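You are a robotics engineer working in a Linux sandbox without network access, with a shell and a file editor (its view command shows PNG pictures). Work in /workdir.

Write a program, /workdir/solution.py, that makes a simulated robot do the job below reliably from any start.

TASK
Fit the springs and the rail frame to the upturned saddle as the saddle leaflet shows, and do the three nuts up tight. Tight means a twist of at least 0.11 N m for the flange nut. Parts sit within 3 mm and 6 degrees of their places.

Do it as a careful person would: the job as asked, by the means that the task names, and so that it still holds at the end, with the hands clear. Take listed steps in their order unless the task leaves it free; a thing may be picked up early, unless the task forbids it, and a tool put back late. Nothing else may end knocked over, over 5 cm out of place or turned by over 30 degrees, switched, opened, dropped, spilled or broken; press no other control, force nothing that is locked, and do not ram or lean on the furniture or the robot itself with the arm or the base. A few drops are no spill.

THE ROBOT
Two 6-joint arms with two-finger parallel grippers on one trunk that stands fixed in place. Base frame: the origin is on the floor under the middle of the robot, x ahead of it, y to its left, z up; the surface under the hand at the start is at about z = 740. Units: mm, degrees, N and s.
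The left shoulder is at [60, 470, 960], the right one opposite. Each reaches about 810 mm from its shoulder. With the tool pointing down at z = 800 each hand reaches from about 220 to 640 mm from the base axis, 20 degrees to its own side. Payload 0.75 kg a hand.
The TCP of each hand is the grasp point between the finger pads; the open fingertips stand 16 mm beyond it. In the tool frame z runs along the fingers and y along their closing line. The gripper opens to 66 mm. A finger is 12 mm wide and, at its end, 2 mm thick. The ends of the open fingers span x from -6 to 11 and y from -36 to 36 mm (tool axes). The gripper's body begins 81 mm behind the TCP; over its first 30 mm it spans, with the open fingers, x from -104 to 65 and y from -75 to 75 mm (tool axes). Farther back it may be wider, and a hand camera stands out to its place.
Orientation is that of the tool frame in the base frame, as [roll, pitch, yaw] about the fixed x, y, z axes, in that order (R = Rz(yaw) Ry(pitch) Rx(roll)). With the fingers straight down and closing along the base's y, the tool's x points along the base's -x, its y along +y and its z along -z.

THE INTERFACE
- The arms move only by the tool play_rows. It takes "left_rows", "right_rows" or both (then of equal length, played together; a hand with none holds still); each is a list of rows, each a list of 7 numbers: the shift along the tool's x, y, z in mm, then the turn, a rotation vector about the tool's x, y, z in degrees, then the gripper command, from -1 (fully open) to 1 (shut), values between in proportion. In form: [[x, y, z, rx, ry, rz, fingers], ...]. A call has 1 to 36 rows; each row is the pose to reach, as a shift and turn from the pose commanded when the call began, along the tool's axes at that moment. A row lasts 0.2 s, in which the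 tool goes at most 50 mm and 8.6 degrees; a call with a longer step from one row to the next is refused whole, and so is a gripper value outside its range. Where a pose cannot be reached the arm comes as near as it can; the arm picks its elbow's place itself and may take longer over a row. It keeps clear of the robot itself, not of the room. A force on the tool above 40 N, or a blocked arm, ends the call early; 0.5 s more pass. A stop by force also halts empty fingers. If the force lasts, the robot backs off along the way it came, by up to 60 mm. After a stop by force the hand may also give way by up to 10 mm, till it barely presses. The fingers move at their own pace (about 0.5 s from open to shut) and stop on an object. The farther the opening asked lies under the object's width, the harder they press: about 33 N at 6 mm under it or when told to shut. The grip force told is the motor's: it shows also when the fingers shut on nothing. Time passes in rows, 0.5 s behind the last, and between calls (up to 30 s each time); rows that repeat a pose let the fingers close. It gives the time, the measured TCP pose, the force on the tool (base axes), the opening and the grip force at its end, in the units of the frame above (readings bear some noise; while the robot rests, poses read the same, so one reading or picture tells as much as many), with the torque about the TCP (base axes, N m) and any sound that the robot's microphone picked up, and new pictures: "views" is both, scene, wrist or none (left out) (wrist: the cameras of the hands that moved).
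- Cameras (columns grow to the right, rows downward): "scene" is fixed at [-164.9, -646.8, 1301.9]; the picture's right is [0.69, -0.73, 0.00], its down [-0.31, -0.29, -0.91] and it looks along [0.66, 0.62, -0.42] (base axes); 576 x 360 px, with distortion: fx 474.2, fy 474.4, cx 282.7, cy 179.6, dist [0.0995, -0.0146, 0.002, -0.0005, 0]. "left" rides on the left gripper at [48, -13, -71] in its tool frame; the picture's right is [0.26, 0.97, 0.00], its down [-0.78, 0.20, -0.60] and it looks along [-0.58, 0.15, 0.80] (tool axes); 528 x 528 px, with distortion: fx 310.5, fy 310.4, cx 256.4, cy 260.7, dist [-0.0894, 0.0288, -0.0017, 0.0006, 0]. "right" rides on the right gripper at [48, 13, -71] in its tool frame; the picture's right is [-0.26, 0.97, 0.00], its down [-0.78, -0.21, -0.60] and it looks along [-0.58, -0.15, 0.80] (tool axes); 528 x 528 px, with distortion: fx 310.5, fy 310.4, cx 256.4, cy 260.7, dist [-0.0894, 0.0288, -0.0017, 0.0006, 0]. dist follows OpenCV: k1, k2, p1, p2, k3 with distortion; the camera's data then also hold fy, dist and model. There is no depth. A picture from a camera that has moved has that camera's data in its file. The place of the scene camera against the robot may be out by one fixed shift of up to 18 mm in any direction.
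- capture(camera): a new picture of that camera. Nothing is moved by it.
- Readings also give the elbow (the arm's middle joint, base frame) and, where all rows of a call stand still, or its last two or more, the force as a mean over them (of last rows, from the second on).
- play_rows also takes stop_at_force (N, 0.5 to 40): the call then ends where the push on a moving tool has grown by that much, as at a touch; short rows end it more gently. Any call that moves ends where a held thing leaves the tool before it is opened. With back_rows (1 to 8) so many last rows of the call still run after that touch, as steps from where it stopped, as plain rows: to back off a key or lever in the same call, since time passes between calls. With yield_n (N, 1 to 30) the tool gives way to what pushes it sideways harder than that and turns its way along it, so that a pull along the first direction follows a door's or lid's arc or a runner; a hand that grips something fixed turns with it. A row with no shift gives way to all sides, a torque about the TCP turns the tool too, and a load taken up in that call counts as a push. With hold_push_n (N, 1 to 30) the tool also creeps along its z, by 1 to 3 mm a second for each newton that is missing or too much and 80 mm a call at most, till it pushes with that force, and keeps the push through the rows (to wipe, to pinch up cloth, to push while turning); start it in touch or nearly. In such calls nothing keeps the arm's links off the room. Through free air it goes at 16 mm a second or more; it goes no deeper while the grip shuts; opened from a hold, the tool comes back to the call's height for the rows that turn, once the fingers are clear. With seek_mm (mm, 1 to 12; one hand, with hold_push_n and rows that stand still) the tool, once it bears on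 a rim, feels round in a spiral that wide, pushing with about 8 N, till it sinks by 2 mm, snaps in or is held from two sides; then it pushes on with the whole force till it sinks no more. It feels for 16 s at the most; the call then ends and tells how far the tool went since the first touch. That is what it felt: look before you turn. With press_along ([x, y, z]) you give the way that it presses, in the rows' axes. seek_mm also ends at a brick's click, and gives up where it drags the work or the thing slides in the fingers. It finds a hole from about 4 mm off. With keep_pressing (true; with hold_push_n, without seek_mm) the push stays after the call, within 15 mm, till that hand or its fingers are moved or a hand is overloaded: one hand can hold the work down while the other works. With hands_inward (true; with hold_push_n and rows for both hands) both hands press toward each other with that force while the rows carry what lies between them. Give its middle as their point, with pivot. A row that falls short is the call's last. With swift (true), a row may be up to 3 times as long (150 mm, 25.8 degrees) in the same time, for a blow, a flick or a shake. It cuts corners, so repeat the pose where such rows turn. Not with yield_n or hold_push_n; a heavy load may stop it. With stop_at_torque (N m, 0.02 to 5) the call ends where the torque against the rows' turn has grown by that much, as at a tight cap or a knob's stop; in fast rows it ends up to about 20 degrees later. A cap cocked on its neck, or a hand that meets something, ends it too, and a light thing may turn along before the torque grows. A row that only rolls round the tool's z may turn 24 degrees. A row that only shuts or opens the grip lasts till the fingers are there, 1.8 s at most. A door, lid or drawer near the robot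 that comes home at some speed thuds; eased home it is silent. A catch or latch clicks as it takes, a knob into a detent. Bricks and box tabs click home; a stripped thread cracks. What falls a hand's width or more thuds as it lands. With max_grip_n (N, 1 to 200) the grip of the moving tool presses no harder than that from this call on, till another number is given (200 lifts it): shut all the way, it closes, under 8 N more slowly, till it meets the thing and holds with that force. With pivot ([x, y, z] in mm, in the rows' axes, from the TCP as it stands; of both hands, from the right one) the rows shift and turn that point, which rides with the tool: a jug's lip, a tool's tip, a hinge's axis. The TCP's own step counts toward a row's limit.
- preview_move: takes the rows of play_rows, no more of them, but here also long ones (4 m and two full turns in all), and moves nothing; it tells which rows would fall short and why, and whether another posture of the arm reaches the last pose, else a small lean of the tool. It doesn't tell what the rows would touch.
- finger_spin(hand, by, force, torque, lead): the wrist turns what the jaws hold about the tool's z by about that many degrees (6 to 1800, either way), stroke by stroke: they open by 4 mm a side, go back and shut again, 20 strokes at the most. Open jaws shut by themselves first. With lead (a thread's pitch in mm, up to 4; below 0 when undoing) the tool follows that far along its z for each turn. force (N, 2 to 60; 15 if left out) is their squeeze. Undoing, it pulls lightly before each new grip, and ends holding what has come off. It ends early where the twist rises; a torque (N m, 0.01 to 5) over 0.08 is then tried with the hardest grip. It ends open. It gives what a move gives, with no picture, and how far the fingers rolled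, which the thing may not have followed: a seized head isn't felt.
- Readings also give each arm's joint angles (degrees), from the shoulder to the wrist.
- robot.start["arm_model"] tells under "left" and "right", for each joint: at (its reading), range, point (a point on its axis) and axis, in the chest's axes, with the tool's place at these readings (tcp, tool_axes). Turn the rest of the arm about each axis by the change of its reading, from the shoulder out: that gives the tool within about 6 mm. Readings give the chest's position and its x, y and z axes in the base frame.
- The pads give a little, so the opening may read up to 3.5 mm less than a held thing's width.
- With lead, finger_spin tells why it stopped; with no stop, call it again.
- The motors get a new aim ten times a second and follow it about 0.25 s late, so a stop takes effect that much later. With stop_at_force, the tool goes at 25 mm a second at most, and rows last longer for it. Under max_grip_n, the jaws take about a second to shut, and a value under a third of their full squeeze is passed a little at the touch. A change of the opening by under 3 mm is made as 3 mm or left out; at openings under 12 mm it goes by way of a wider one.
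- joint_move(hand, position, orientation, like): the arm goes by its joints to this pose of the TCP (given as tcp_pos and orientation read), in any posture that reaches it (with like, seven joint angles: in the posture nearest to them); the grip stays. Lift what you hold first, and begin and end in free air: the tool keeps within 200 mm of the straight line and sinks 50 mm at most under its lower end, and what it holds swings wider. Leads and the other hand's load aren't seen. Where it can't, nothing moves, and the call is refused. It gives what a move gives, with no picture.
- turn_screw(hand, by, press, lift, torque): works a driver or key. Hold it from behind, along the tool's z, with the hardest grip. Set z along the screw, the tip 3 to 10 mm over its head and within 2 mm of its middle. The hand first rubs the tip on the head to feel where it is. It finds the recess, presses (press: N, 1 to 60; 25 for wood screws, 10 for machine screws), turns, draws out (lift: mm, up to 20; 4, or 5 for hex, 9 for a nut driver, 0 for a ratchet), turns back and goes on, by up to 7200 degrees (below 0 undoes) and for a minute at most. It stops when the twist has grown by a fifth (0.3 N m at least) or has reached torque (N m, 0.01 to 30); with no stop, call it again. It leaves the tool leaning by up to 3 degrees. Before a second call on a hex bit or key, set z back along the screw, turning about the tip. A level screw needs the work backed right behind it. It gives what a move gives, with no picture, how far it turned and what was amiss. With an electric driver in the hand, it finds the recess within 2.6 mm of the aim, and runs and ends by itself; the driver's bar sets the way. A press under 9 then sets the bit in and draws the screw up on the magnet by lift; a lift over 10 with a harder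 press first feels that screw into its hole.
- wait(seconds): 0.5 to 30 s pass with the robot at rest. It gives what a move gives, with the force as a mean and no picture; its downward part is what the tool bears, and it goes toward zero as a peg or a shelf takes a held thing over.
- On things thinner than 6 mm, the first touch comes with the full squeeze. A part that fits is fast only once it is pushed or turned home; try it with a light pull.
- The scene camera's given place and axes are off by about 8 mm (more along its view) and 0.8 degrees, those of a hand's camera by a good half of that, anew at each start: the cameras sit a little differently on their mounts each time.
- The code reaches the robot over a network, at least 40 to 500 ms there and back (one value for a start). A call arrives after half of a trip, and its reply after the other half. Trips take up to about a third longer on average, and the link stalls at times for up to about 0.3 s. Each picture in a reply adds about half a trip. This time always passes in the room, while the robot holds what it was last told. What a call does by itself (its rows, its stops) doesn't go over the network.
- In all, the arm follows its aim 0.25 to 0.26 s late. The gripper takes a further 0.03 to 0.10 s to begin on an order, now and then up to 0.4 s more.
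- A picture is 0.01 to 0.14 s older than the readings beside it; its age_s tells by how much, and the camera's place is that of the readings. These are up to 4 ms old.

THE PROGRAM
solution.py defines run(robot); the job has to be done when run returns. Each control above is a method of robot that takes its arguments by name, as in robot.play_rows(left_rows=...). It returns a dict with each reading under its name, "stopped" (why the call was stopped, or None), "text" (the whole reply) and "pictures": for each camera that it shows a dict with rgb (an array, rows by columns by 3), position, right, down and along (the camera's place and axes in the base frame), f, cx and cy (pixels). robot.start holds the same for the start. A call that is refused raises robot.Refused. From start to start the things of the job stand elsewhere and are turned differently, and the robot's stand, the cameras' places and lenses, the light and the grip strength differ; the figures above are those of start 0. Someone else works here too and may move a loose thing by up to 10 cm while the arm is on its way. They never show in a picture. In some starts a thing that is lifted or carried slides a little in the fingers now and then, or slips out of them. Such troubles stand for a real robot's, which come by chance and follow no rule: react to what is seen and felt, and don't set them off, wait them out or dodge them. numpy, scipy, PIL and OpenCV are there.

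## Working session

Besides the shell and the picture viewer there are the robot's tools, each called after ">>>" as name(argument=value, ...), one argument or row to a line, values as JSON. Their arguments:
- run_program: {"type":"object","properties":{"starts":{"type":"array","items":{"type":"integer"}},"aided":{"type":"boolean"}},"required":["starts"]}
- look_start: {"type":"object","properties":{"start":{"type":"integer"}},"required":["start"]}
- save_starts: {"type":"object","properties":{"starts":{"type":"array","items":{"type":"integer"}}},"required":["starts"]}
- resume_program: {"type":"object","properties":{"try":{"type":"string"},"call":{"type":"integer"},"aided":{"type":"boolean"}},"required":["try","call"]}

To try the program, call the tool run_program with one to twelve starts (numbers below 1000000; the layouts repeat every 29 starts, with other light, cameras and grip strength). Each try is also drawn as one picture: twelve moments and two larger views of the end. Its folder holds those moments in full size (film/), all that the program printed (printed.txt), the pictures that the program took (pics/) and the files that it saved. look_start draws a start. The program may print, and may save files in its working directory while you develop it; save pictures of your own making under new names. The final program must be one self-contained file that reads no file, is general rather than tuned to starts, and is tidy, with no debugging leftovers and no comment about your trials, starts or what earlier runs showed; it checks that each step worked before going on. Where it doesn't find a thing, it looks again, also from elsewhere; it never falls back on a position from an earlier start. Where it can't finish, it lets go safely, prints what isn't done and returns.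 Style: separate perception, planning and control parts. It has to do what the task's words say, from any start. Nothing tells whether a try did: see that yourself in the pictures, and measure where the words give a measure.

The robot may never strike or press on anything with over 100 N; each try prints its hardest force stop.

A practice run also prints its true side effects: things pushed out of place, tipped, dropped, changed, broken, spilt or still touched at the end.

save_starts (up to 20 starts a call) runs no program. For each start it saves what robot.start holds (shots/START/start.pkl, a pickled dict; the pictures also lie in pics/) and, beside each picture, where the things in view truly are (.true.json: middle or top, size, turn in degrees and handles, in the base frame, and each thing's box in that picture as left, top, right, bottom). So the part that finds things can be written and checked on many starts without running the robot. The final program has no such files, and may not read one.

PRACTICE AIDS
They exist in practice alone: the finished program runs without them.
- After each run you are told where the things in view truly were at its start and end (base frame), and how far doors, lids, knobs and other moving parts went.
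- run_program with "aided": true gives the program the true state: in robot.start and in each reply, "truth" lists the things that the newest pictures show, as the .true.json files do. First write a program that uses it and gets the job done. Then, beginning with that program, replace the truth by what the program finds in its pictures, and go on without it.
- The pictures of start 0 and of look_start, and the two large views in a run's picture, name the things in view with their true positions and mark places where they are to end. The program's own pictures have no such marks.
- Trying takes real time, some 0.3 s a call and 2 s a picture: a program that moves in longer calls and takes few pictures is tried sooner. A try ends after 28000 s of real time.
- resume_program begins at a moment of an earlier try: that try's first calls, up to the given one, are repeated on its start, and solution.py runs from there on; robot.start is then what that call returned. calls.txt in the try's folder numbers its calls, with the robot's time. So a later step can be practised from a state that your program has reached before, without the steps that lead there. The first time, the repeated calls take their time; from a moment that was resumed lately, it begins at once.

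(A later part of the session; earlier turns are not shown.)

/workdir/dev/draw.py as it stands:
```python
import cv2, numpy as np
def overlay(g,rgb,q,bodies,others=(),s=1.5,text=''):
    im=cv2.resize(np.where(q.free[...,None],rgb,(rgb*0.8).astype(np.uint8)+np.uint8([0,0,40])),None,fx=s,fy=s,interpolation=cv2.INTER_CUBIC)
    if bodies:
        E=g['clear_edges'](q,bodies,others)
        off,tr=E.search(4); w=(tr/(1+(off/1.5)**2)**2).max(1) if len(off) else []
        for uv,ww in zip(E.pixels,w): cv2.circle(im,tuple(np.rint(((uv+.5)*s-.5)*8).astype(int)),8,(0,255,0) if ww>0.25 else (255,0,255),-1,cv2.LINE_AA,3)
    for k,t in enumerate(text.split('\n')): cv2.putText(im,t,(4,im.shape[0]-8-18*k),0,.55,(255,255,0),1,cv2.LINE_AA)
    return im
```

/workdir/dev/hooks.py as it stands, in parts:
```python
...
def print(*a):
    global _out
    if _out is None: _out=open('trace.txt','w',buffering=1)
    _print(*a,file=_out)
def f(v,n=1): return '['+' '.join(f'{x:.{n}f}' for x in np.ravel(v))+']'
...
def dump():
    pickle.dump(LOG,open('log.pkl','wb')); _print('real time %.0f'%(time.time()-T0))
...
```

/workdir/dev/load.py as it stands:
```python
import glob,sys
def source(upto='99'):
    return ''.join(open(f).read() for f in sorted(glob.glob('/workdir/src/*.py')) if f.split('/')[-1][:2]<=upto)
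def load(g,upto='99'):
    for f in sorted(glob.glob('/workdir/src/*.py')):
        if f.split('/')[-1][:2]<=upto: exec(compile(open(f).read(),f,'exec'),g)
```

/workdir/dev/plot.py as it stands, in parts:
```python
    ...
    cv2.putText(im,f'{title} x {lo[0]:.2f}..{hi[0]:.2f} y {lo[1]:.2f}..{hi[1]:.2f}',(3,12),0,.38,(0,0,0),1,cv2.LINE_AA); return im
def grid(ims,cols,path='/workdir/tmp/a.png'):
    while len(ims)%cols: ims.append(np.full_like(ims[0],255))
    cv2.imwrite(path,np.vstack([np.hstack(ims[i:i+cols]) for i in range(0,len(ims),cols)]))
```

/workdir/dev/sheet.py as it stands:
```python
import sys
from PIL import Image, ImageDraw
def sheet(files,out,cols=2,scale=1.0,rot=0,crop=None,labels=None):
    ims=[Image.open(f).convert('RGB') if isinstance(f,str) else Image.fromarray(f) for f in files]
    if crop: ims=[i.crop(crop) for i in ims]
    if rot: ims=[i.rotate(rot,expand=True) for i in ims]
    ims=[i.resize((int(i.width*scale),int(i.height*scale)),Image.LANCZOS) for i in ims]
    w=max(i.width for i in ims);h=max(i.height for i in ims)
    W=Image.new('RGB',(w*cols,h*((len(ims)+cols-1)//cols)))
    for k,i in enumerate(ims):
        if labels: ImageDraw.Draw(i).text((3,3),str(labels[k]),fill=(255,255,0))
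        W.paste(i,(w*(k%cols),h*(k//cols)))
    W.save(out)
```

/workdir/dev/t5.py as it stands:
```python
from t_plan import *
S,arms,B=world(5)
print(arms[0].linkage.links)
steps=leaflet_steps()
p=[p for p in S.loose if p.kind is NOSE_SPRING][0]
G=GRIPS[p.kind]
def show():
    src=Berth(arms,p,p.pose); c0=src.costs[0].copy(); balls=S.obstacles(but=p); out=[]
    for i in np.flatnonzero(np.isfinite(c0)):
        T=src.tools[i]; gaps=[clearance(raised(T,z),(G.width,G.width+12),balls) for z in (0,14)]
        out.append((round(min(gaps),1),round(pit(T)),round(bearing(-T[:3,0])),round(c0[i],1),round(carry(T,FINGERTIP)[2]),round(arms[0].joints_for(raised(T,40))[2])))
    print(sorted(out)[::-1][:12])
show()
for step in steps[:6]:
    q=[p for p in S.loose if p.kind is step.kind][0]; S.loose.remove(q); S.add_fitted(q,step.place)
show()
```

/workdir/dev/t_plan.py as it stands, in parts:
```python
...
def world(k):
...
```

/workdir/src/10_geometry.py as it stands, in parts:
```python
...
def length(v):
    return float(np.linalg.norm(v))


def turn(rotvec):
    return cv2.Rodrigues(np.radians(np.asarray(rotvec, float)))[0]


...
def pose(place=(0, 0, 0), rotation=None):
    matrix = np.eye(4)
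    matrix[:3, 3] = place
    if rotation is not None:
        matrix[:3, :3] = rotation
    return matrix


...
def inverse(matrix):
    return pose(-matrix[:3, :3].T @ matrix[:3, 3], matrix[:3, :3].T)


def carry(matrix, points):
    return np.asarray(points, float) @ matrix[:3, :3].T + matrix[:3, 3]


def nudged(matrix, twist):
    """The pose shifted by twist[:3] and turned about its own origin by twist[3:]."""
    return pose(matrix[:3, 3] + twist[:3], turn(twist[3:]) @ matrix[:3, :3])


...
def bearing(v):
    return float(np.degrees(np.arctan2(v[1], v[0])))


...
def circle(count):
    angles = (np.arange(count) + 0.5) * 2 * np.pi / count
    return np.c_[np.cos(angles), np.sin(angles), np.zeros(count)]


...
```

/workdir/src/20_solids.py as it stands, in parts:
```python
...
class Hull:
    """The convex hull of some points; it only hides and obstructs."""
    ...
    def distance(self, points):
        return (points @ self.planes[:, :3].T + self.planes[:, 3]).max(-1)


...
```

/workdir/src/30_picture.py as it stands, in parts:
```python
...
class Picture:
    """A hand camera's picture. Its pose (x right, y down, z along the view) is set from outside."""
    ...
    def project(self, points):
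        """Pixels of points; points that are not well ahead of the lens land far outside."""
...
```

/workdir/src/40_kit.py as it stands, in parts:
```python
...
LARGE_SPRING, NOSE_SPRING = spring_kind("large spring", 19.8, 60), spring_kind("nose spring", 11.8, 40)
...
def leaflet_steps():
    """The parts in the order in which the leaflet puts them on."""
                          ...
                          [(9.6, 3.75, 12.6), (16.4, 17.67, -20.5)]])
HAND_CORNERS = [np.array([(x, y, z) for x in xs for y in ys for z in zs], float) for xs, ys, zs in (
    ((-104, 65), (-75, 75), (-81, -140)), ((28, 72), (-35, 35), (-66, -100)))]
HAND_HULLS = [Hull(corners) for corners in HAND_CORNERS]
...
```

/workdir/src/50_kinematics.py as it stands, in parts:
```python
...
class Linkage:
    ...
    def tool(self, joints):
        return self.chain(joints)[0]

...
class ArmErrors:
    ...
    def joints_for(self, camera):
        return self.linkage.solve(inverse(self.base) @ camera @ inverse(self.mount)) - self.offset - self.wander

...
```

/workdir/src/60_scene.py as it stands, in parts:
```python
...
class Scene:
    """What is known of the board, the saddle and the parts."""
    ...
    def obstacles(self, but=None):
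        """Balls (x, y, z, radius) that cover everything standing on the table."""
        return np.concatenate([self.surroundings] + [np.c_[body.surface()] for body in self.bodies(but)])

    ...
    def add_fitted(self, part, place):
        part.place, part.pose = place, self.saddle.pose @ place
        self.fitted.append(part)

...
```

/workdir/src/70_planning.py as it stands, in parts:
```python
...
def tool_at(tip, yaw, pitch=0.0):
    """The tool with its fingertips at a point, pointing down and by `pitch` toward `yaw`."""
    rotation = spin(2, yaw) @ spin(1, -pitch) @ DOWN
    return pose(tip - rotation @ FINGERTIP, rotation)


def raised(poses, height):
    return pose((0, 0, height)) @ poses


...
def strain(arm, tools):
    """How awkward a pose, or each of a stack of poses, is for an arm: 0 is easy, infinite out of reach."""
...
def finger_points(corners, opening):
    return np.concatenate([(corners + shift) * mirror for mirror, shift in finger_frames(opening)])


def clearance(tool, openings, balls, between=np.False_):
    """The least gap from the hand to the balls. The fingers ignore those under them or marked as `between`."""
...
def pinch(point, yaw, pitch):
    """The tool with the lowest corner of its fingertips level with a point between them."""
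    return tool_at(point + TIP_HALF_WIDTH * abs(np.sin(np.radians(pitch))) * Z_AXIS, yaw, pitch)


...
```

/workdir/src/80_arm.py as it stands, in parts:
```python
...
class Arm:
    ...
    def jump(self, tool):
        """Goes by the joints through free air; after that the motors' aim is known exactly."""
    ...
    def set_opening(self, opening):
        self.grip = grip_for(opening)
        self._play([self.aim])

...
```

>>> run_program(
  starts=[0],
)

```text
start 0: the program crashed; ended at 2 s after 2 calls; force stops 0; side effects: none; picture: runs/018_start0/film.png
truly, at the start (base frame, mm): spring cup middle [385.0, 200.0, 761.0], turned -90.0 degrees; spring cup middle [385.0, 340.0, 757.0], turned -90.0 degrees; large coil spring middle [301.0, 238.0, 770.0], turned 24.0 degrees; spring cup middle [460.0, 200.0, 761.0], turned -90.0 degrees; spring cup middle [460.0, 340.0, 757.0], turned -90.0 degrees; large coil spring middle [596.0, 147.0, 779.0], turned -131.0 degrees; small nose spring middle [609.0, -37.0, 769.0], turned -138.0 degrees; rail frame middle [400.0, -257.0, 764.0], turned 131.0 degrees; cross brace middle [550.0, 295.0, 760.0], turned -90.0 degrees; flange nut middle [555.0, -167.0, 762.0], turned -90.0 degrees; flange nut middle [555.0, -229.0, 762.0], turned -90.0 degrees; flange nut middle [555.0, -291.0, 762.0], turned -90.0 degrees; saddle top middle [455.0, 15.0, 805.0], turned -90.0 degrees; saddle board middle [480.0, 10.0, 764.0], turned -90.0 degrees
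truly, at the end (base frame, mm): spring cup middle [385.0, 200.0, 761.0], turned -90.0 degrees; spring cup middle [385.0, 340.0, 757.0], turned -90.0 degrees; large coil spring middle [301.0, 238.0, 770.0], turned 24.0 degrees; spring cup middle [460.0, 200.0, 761.0], turned -90.0 degrees; spring cup middle [460.0, 340.0, 757.0], turned -90.0 degrees; large coil spring middle [596.0, 147.0, 779.0], turned -131.0 degrees; small nose spring middle [609.0, -37.0, 769.0], turned -138.0 degrees; rail frame middle [400.0, -257.0, 764.0], turned 131.0 degrees; cross brace middle [550.0, 295.0, 760.0], turned -90.0 degrees; flange nut middle [555.0, -167.0, 762.0], turned -90.0 degrees; flange nut middle [555.0, -229.0, 762.0], turned -90.0 degrees; flange nut middle [555.0, -291.0, 762.0], turned -90.0 degrees; saddle board middle [480.0, 10.0, 764.0], turned -90.0 degrees; saddle top middle [455.0, 15.0, 805.0], turned -90.0 degrees; saddle leaflet middle [750.0, -265.0, 873.0], turned -90.0 degrees
0.035603941696219416 [ -37.83816628  -35.71841877   74.2855279  -106.72679789   96.90688405
   28.30351017]
Traceback (most recent call last):
  File "solution.py", line 15, in run
    L.jump(best[1])
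    ~~~~~~^^^^^^^^^
  File "/workdir/src/80_arm.py", line 119, in jump
    self._call("joint_move", hand=self.side, position=target[:3, 3].tolist(), orientation=angles.tolist(),
    ~~~~~~~~~~^^^^^^^^^^^^^^^^^^^^^^^^^^^^^^^^^^^^^^^^^^^^^^^^^^^^^^^^^^^^^^^^^^^^^^^^^^^^^^^^^^^^^^^^^^^^
  File "/workdir/src/80_arm.py", line 92, in _call
    raise Setback(f"the {self.side} arm refused a move: {refusal}") from None
<run_path>.Setback: the left arm refused a move: it found no way there; nothing moved
```

```bash
cd /workdir && cat > solution.py <<'EOF'
import sys; sys.path.insert(0,'/workdir/dev')
import load; load.load(globals(),'89')
import pickle
def run(robot):
    S=Scene(); L,R=[Arm(robot,s,S) for s in ('left','right')]
    out=[]
    R.jump(tool_at(np.array([330,-200,900.]),20))
    L.jump(tool_at(np.array([320,30,1000.]),-80,45))
    for op in (66,24):
        for yaw in (0,90,170,-90,45) if op==66 else (90,0):
            try:
                R.set_opening(op)
                R.jump(tool_at(np.array([330,-200,900.]),yaw))
            except Setback as e: print(e); continue
            r=robot.capture(camera='left'); s=robot.capture(camera='scene')
            out.append(dict(op=R.opening,yaw=yaw,tool=R.linkage.tool(R.joints),left=r['pictures']['left'],scene=s['pictures']['scene']))
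    pickle.dump(out,open('hand.pkl','wb'))
EOF
```

```text
(no output)
```

>>> run_program(
  starts=[0],
)

```text
start 0: the program ran to its end; ended at 26 s after 30 calls; force stops 0; side effects: none; picture: runs/019_start0/film.png
truly, at the start (base frame, mm): spring cup middle [385.0, 200.0, 761.0], turned -90.0 degrees; spring cup middle [385.0, 340.0, 757.0], turned -90.0 degrees; large coil spring middle [301.0, 238.0, 770.0], turned 24.0 degrees; spring cup middle [460.0, 200.0, 761.0], turned -90.0 degrees; spring cup middle [460.0, 340.0, 757.0], turned -90.0 degrees; large coil spring middle [596.0, 147.0, 779.0], turned -131.0 degrees; small nose spring middle [609.0, -37.0, 769.0], turned -138.0 degrees; rail frame middle [400.0, -257.0, 764.0], turned 131.0 degrees; cross brace middle [550.0, 295.0, 760.0], turned -90.0 degrees; flange nut middle [555.0, -167.0, 762.0], turned -90.0 degrees; flange nut middle [555.0, -229.0, 762.0], turned -90.0 degrees; flange nut middle [555.0, -291.0, 762.0], turned -90.0 degrees; saddle top middle [455.0, 15.0, 805.0], turned -90.0 degrees; saddle board middle [480.0, 10.0, 764.0], turned -90.0 degrees
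truly, at the end (base frame, mm): spring cup middle [385.0, 200.0, 761.0], turned -90.0 degrees; spring cup middle [385.0, 340.0, 757.0], turned -90.0 degrees; large coil spring middle [301.0, 238.0, 770.0], turned 24.0 degrees; spring cup middle [460.0, 200.0, 761.0], turned -90.0 degrees; spring cup middle [460.0, 340.0, 757.0], turned -90.0 degrees; large coil spring middle [596.0, 147.0, 779.0], turned -131.0 degrees; rail frame middle [400.0, -257.0, 764.0], turned 131.0 degrees; cross brace middle [550.0, 295.0, 760.0], turned -90.0 degrees; flange nut middle [555.0, -167.0, 762.0], turned -90.0 degrees; flange nut middle [555.0, -229.0, 762.0], turned -90.0 degrees; flange nut middle [555.0, -291.0, 762.0], turned -90.0 degrees; saddle top middle [455.0, 15.0, 805.0], turned -90.0 degrees; saddle board middle [480.0, 10.0, 764.0], turned -90.0 degrees; saddle leaflet middle [750.0, -265.0, 873.0], turned -90.0 degrees; cage nut middle [590.0, -515.0, 761.0], turned -90.0 degrees
```

```bash
cd /workdir/dev && cat > t_hand.py <<'EOF'
from off import *
D=pickle.load(open('/workdir/runs/019_start0/hand.pkl','rb'))
def pic(d):
    q=Picture(d); q.pose=pose(d['position'],np.array([d['right'],d['down'],d['along']]).T); q.rgb=d['rgb']; return q
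ims=[]
for e in D:
    row=[]
    for cam in ('left','scene'):
        q=pic(e[cam]); c=carry(e['tool'],(0,0,-80)); u=q.project(c); d=length(q.eye-c); s=400/(2*q.focal[0]*140/d)
        M=np.array([[s,0,200-s*u[0]],[0,s,200-s*u[1]]]); im=cv2.warpAffine((255*(q.rgb/255.)**0.6).astype(np.uint8),M,(400,400),flags=cv2.INTER_CUBIC)
        cv2.putText(im,f"{cam} yaw {e['yaw']} op {e['op']}",(3,14),0,.45,(255,255,0),1,cv2.LINE_AA); row.append(im)
    ims.append(np.vstack(row))
cv2.imwrite('/workdir/tmp/a.png',np.hstack(ims[:4])[...,::-1]); cv2.imwrite('/workdir/tmp/b.png',np.hstack(ims[4:])[...,::-1])
EOF
python3 t_hand.py
```

```text
(no output)
```

View /workdir/tmp/a.png

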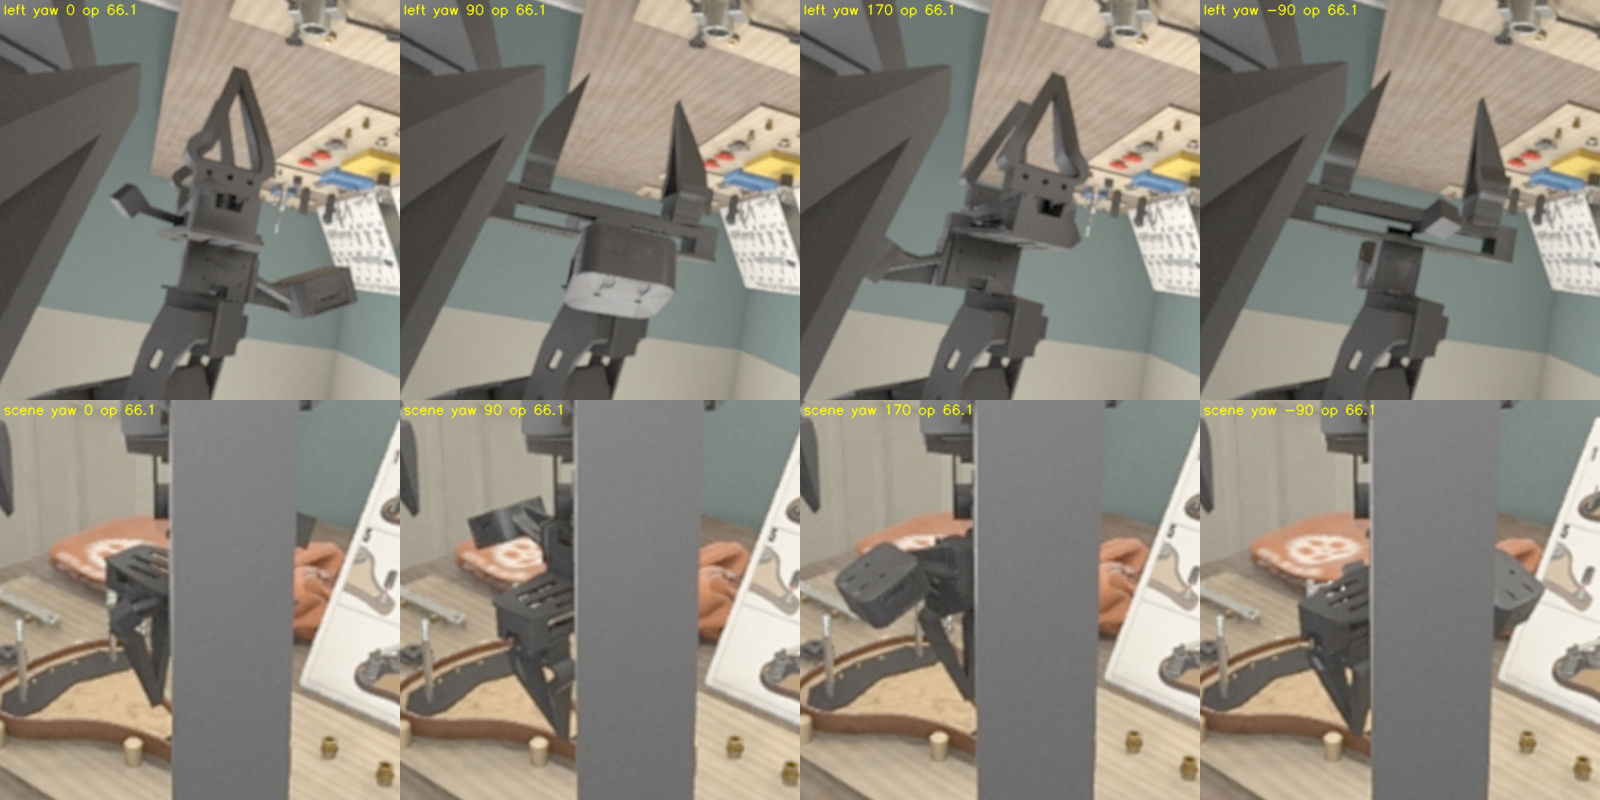

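View /workdir/tmp/b.png

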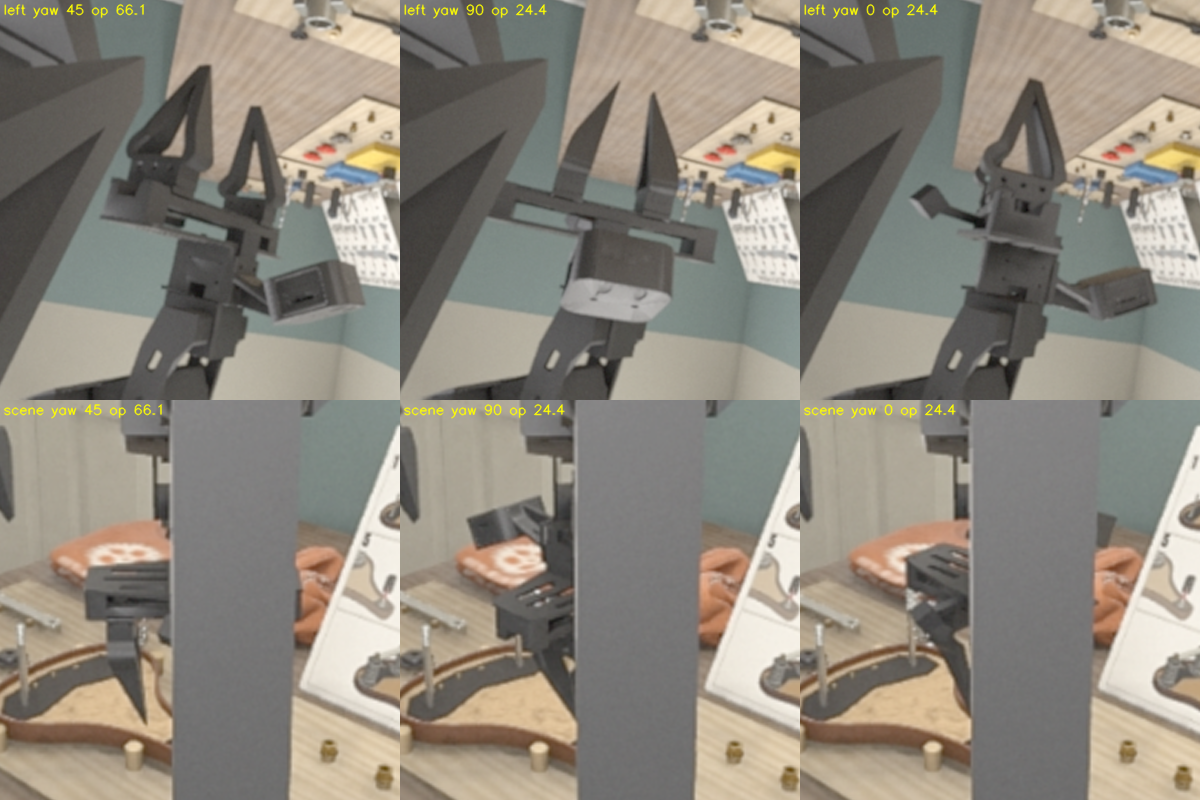

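```bash
cd /workdir/dev && cat > t_hand.py <<'EOF'
from off import *
from scipy.optimize import least_squares
D=pickle.load(open('/workdir/runs/019_start0/hand.pkl','rb'))
def pic(d):
    q=Picture(d); q.pose=pose(d['position'],np.array([d['right'],d['down'],d['along']]).T); q.rgb=d['rgb']; return q
Q=[]
for e in D:
    q=pic(e['left']); c=carry(e['tool'],(0,0,-80)); u=q.project(c); d=length(q.eye-c); s=400/(2*q.focal[0]*140/d)
    q.M=np.array([[s,0,200-s*u[0]],[0,s,200-s*u[1]]]); q.p0=q.pose; Q.append(q)
# view, side(+1/-1), pixel
for k,e in enumerate(D):
    print(k,e['yaw'],[f(Q[k].M@np.r_[Q[k].project(carry(e['tool'],(4.7,sg*(e['op']/2+1),15.7))),1],0) for sg in (1,-1)],[f(Q[k].M@np.r_[Q[k].project(carry(e['tool'],(48,13,-71))),1],0)])
obs=[(0,[(239,68)]),(1,[(189,72),(279,100)]),(2,[(257,73),(222,101)]),(3,[(190,72),(280,98)]),(4,[(206,66),(256,107)]),(5,[(218,81),(253,92)]),(6,[(235,79)])]
cube=[(0,(131,194)),(3,(239,208)),(6,(130,194))]
def tools(x,k): return nudged(D[k]['tool'],np.r_[x[:3],x[3:6]])@pose((0,0,0),turn(x[6]*Z_AXIS))
def px(x,k,p): return Q[k].M@np.r_[Q[k].project(carry(tools(x,k),p)),1]
def res(x):
    r=[]
    for k,pts in obs:
        P=[px(x,k,(4.7,sg*(D[k]['op']/2+1),15.7)) for sg in (1,-1)]
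        for p in pts: r+=list(min((P[0]-p,P[1]-p),key=np.linalg.norm))
    for k,p in cube: r+=list(0.4*(px(x,k,(48,13,-71))-p))
    return np.r_[r,x[:3]/10,x[3:]/3]
x=np.zeros(7); x[:3]=min(([a,b,c] for a in range(-30,31,10) for b in range(-30,31,10) for c in range(-30,31,10)),key=lambda t:np.sum(res(np.r_[t,0,0,0,0])**2))
r=least_squares(res,x); print(r.x,np.abs(r.fun).max())
B=eval(sys.argv[1])
ims=[]
for k in (0,1,2,3,4,6):
    q=Q[k]; z=1.35; im=cv2.warpAffine((255*(q.rgb/255.)**0.6).astype(np.uint8),q.M*z,(540,540),flags=cv2.INTER_CUBIC)
    for col,(xs,ys,zs) in zip([(255,0,0),(0,255,0),(0,0,255),(255,255,0),(255,0,255),(0,255,255)],B):
        C=np.array([(a,b,c) for a in xs for b in ys for c in zs],float)
        for i in range(8):
            for j in (1,2,4):
                if not i&j: cv2.line(im,*[tuple(np.rint(z*8*px(r.x,k,C[n])).astype(int)) for n in (i,i|j)],col,1,cv2.LINE_AA,3)
    for c in finger_points(np.concatenate(FINGER_CORNERS),D[k]['op']): cv2.circle(im,tuple(np.rint(z*8*px(r.x,k,c)).astype(int)),10,(255,255,255),-1,cv2.LINE_AA,3)
    ims.append(im)
cv2.imwrite('/workdir/tmp/a.png',np.vstack([np.hstack(ims[:3]),np.hstack(ims[3:])])[...,::-1])
EOF
python3 t_hand.py "[((-25,25),(-75,75),(-72,-98)),((-30,30),(-26,26),(-98,-140)),((-104,-52),(-26,26),(-95,-140)),((42,66),(2,27),(-66,-90))]"
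```

```text
0 0 ['[232 52]', '[213 85]'] ['[133 168]']
1 90 ['[181 60]', '[270 88]'] ['[177 190]']
2 170 ['[219 86]', '[254 59]'] ['[257 204]']
3 -90 ['[275 83]', '[183 55]'] ['[236 183]']
4 45 ['[197 49]', '[247 90]'] ['[139 176]']
5 90 ['[211 68]', '[246 79]'] ['[177 189]']
6 0 ['[227 63]', '[220 75]'] ['[132 168]']
[ 5.74  8.76 12.81  0.65 -0.4   0.59 -0.73] 3.8370789037454642
```

View /workdir/tmp/a.png

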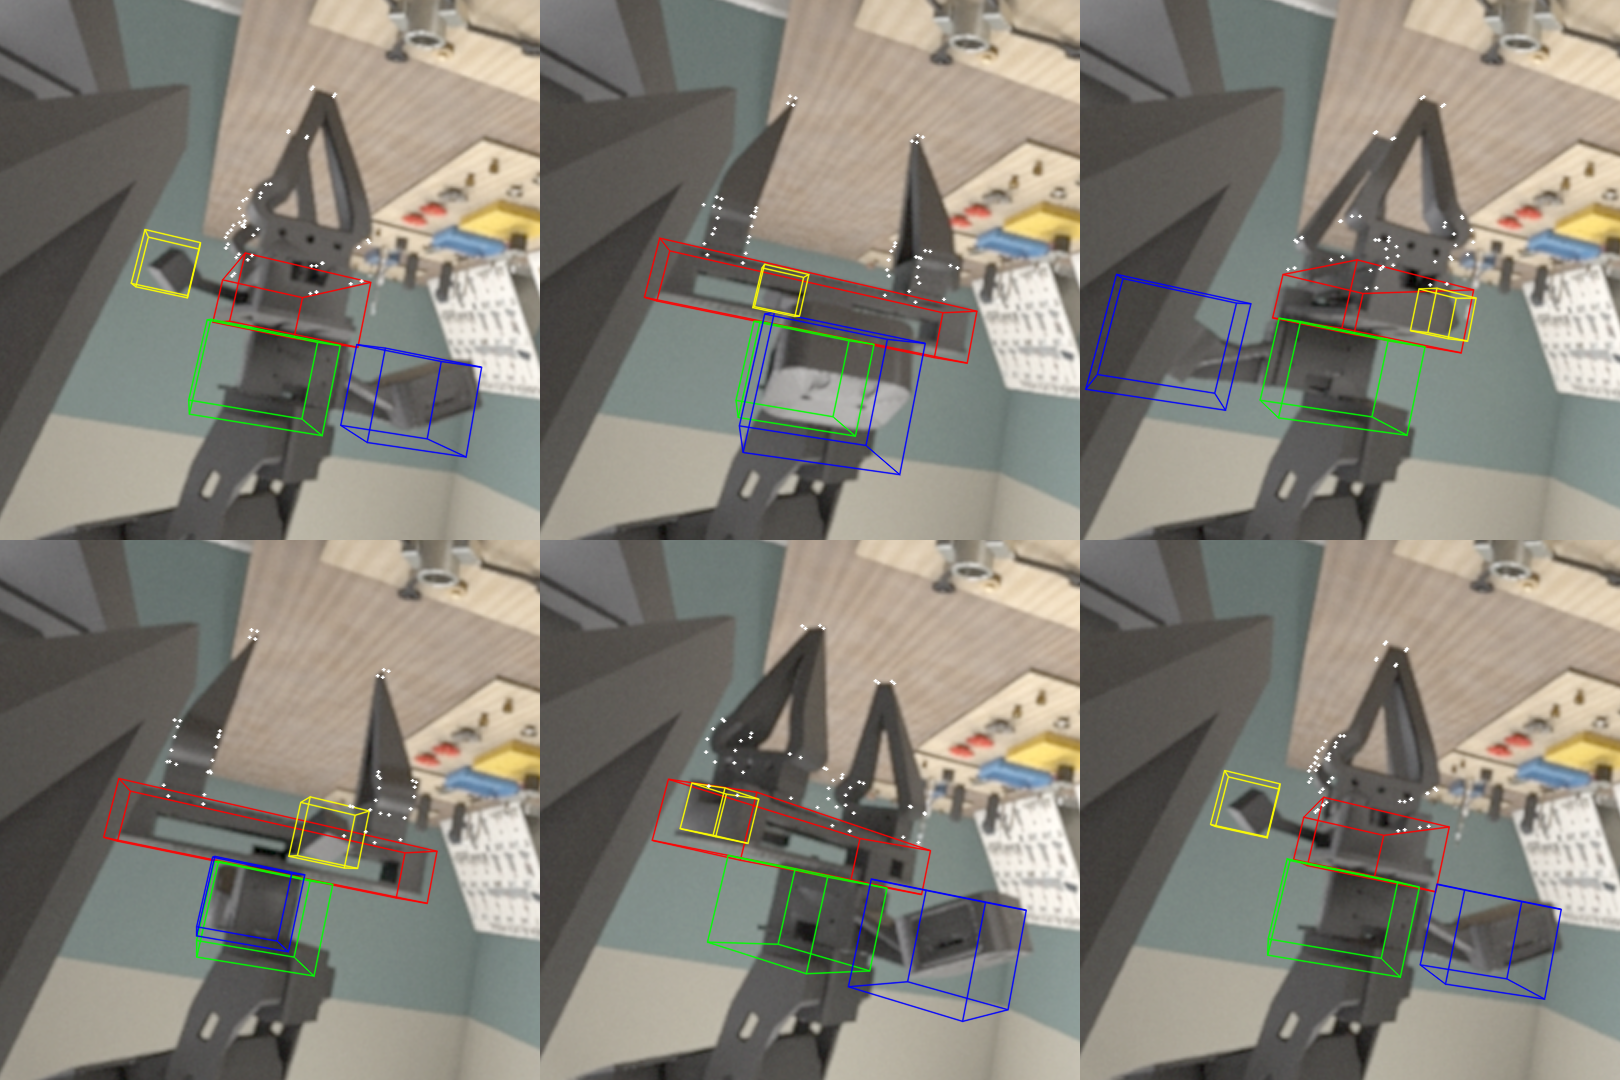

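```bash
cd /workdir && python3 - <<'EOF'
import re
s=open('src/40_kit.py').read()
s=s.replace('''HAND_CORNERS = [np.array([(x, y, z) for x in xs for y in ys for z in zs], float) for xs, ys, zs in (
    ((-104, 65), (-75, 75), (-81, -140)), ((28, 72), (-35, 35), (-66, -100)))]''','''HAND_CORNERS = [np.array(list(itertools.product(*spans)), float) for spans in (      # rail, wrist, housing, camera
    ((-26, 26), (-75, 75), (-72, -100)), ((-36, 32), (-34, 34), (-100, -220)),
    ((-105, -30), (-27, 27), (-90, -138)), ((24, 66), (-26, 26), (-67, -92)))]''')
open('src/40_kit.py','w').write(s)
EOF
cd dev; python3 t5.py; python3 t_plan.py 5
```

```text
(0.0, 305.8518293106778, 300.0552522320727, 0.0, 199.82422275977652, 0.0)
[(0.5, 35, -45, np.float64(2.6), 28, 30), (0.5, 35, -45, np.float64(2.1), 21, 30), (-1.3, 40, -45, np.float64(2.0), 21, 39), (-1.9, 40, -45, np.float64(2.4), 28, 39), (-2.3, 35, 135, np.float64(3.9), 21, 35), (-2.6, 35, 135, np.float64(4.5), 28, 35), (-5.2, 45, 0, np.float64(3.0), 28, 34), (-5.6, 45, -45, np.float64(4.1), 28, 46), (-5.7, 45, 0, np.float64(2.5), 21, 34), (-5.7, 40, 180, np.float64(4.2), 28, 31), (-6.2, 45, -45, np.float64(3.8), 21, 46), (-6.2, 40, 135, np.float64(4.6), 28, 43)]
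[(-5.0, 35, 135, np.float64(4.5), 28, 35), (-8.5, 35, -45, np.float64(2.6), 28, 30), (-8.8, 40, -45, np.float64(2.4), 28, 39), (-8.8, 35, -45, np.float64(2.1), 21, 30), (-9.1, 40, 135, np.float64(4.6), 28, 43), (-9.4, 40, 180, np.float64(4.2), 28, 31), (-9.5, 45, -45, np.float64(4.1), 28, 46), (-9.8, 35, 135, np.float64(3.9), 21, 35), (-10.2, 40, -45, np.float64(2.0), 21, 39), (-10.4, 40, -60, np.float64(3.2), 28, 30), (-10.9, 45, 0, np.float64(3.0), 28, 34), (-12.3, 40, -30, np.float64(2.9), 28, 42)]
5 [530.  60.] l2.5p25 | l3.8p20 | l0.9p15 | l0.0p0 | l1.2p15 | l0.0p0 | --- | r0.6p12>r3.9p35 | l0.7p5 | r0.5p15>l0.7p15 | r0.2p10>l0.7p15 | r1.2p25 | l p15 s60 | l p0 s240 | r p18 s60 42s worst 9.0
```

```bash
cd /workdir && sed -i 's/(-75, 75), (-72, -100))/(-75, 75), (-79, -100))/' src/40_kit.py && cd dev && cat > t5.py <<'EOF'
from t_plan import *
S,arms,B=world(5)
steps=leaflet_steps()
p=[p for p in S.loose if p.kind is NOSE_SPRING][0]
def show():
    balls=S.obstacles(but=p); balls=balls[np.linalg.norm(balls[:,:2]-p.pose[:2,3],axis=1)<230]; out=[]
    for yaw in range(-180,180,5):
      for pitch in range(-60,61,5):
        for z in (22,30):
            T=p.pose@pinch(np.array([0,0,z]),yaw,pitch)
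            c=strain(arms[0],T)+strain(arms[0],raised(T,25))
            if np.isfinite(c):
                out.append((round(min(clearance(raised(T,z),(23.5,35.5),balls) for z in (0,14)),1),pitch,round(bearing(-T[:3,0])),z,round(float(c),1),round(arms[0].joints_for(raised(T,40))[2])))
    print(sorted(out)[::-1][:10])
show()
H0=HAND_HULLS[3]; H1=Hull(np.array(list(itertools.product((24,66),(-25,-1),(-67,-92))),float))
HAND_HULLS[3]=H1; show(); HAND_HULLS[3]=H0
for step in steps[:6]:
    q=[p for p in S.loose if p.kind is step.kind][0]; S.loose.remove(q); S.add_fitted(q,step.place)
show()
HAND_HULLS[3]=H1; show()
EOF
python3 t5.py
```

```text
[(1.5, -30, 135, 30, 4.8, 24), (1.0, 35, -45, 30, 1.0, 31), (0.5, 35, -45, 22, 0.9, 31), (0.2, 35, -50, 30, 1.4, 28), (0.1, 35, -40, 30, 0.7, 32), (-0.5, -30, 140, 30, 5.6, 26), (-0.8, -55, 110, 30, 0.9, 40), (-1.1, 60, -70, 30, 0.9, 42), (-1.2, 35, -50, 22, 1.3, 29), (-1.8, -60, 110, 30, 0.6, 43)]
[(2.9, 35, -15, 30, 1.2, 29), (1.8, 35, -10, 30, 1.7, 26), (1.5, -30, 135, 30, 4.8, 24), (1.0, 35, -45, 30, 1.0, 31), (0.5, 35, -45, 22, 0.9, 31), (0.2, 35, -20, 30, 0.9, 31), (0.2, 35, -50, 30, 1.4, 28), (0.1, 35, -40, 30, 0.7, 32), (-0.5, -30, 140, 30, 5.6, 26), (-0.8, -55, 110, 30, 0.9, 40)]
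[(0.1, -30, 135, 30, 4.8, 24), (-0.5, -30, 140, 30, 5.6, 26), (-1.1, 35, -50, 30, 1.4, 28), (-1.2, 35, -50, 22, 1.3, 29), (-3.4, 35, -55, 30, 2.0, 24), (-3.5, -35, 135, 30, 2.8, 36), (-4.1, -35, 140, 30, 3.8, 37), (-4.6, -35, 175, 30, 3.1, 27), (-4.6, -35, 135, 22, 2.8, 36), (-5.4, -30, 140, 22, 5.5, 27)]
[(0.1, -30, 135, 30, 4.8, 24), (-0.1, 35, -10, 30, 1.7, 26), (-0.1, 35, -50, 30, 1.4, 28), (-0.5, -30, 140, 30, 5.6, 26), (-1.2, 35, -50, 22, 1.3, 29), (-2.8, 35, -10, 22, 1.7, 26), (-3.0, 40, 0, 30, 1.7, 27), (-3.4, 35, -55, 30, 2.0, 24), (-3.5, -35, 135, 30, 2.8, 36), (-4.1, -35, 140, 30, 3.8, 37)]
```

```bash
cd /workdir/dev && cat > t5.py <<'EOF'
from t_plan import *
S,arms,B=world(5)
steps=leaflet_steps()
p=[p for p in S.loose if p.kind is NOSE_SPRING][0]
def why(T,balls):
    o=[]
    for z in (0,14):
        loc=carry(inverse(raised(T,z)),balls[:,:3])
        for k,h in enumerate(HAND_HULLS):
            d=h.distance(loc)-balls[:,3]; o.append((round(d.min(),1),k,z,f(balls[d.argmin(),:3],0),f(loc[d.argmin()],0)))
    return min(o)
def show():
    balls=S.obstacles(but=p); balls=balls[np.linalg.norm(balls[:,:2]-p.pose[:2,3],axis=1)<230]; out=[]
    for yaw in range(-180,180,5):
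      for pitch in range(-60,61,5):
        for z in (22,32):
            T=p.pose@pinch(np.array([0,0,z]),yaw,pitch)
            c=strain(arms[0],T)+strain(arms[0],raised(T,25))
            if np.isfinite(c):
                out.append((round(min(clearance(raised(T,z),(23.5,35.5),balls) for z in (0,14)),1),pitch,round(bearing(-T[:3,0])),z,round(float(c),1),round(arms[0].joints_for(raised(T,40))[2]),why(T,balls)))
    for o in sorted(out)[::-1][:6]: print(o)
    print()
HAND_HULLS[3]=Hull(np.r_[np.array(list(itertools.product((46,65),(-23,-6),(-69,-88))),float),[(22,-9,-86),(22,-2,-86),(22,-5,-94)]]); show()
for step in steps[:6]:
    q=[p for p in S.loose if p.kind is step.kind][0]; S.loose.remove(q); S.add_fitted(q,step.place)
show()
EOF
python3 t5.py
```

```text
(4.1, 35, -15, 32, 1.2, 29, (np.float64(4.1), 1, 0, '[39 79 112]', '[36 12 -100]'))
(4.0, 35, -20, 32, 0.9, 31, (np.float64(4.0), 3, 14, '[33 77 108]', '[51 -1 -88]'))
(3.3, -30, 135, 32, 4.8, 24, (np.float64(3.3), 1, 0, '[36 84 112]', '[-35 35 -97]'))
(3.0, 35, -10, 32, 1.8, 26, (np.float64(3.0), 1, 0, '[39 79 112]', '[35 20 -100]'))
(2.5, 35, -45, 32, 1.0, 31, (np.float64(2.5), 1, 0, '[37 80 112]', '[33 -36 -98]'))
(1.8, 35, -40, 32, 0.7, 32, (np.float64(1.8), 1, 0, '[36 76 112]', '[33 -32 -98]'))

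(3.0, 35, -10, 32, 1.8, 26, (np.float64(3.0), 1, 0, '[39 79 112]', '[35 20 -100]'))
(1.4, 35, -50, 32, 1.4, 28, (np.float64(1.4), 0, 0, '[36 76 112]', '[27 -47 -94]'))
(1.1, -30, 135, 32, 4.8, 24, (np.float64(3.3), 1, 0, '[36 84 112]', '[-35 35 -97]'))
(-0.5, -30, 140, 32, 5.6, 26, (np.float64(-0.5), 2, 0, '[36 84 108]', '[-40 26 -94]'))
(-1.2, 35, -50, 22, 1.3, 29, (np.float64(-1.2), 0, 0, '[36 76 108]', '[24 -47 -99]'))
(-1.7, 40, 0, 32, 1.7, 27, (np.float64(-1.7), 0, 0, '[39 81 108]', '[24 37 -95]'))
```

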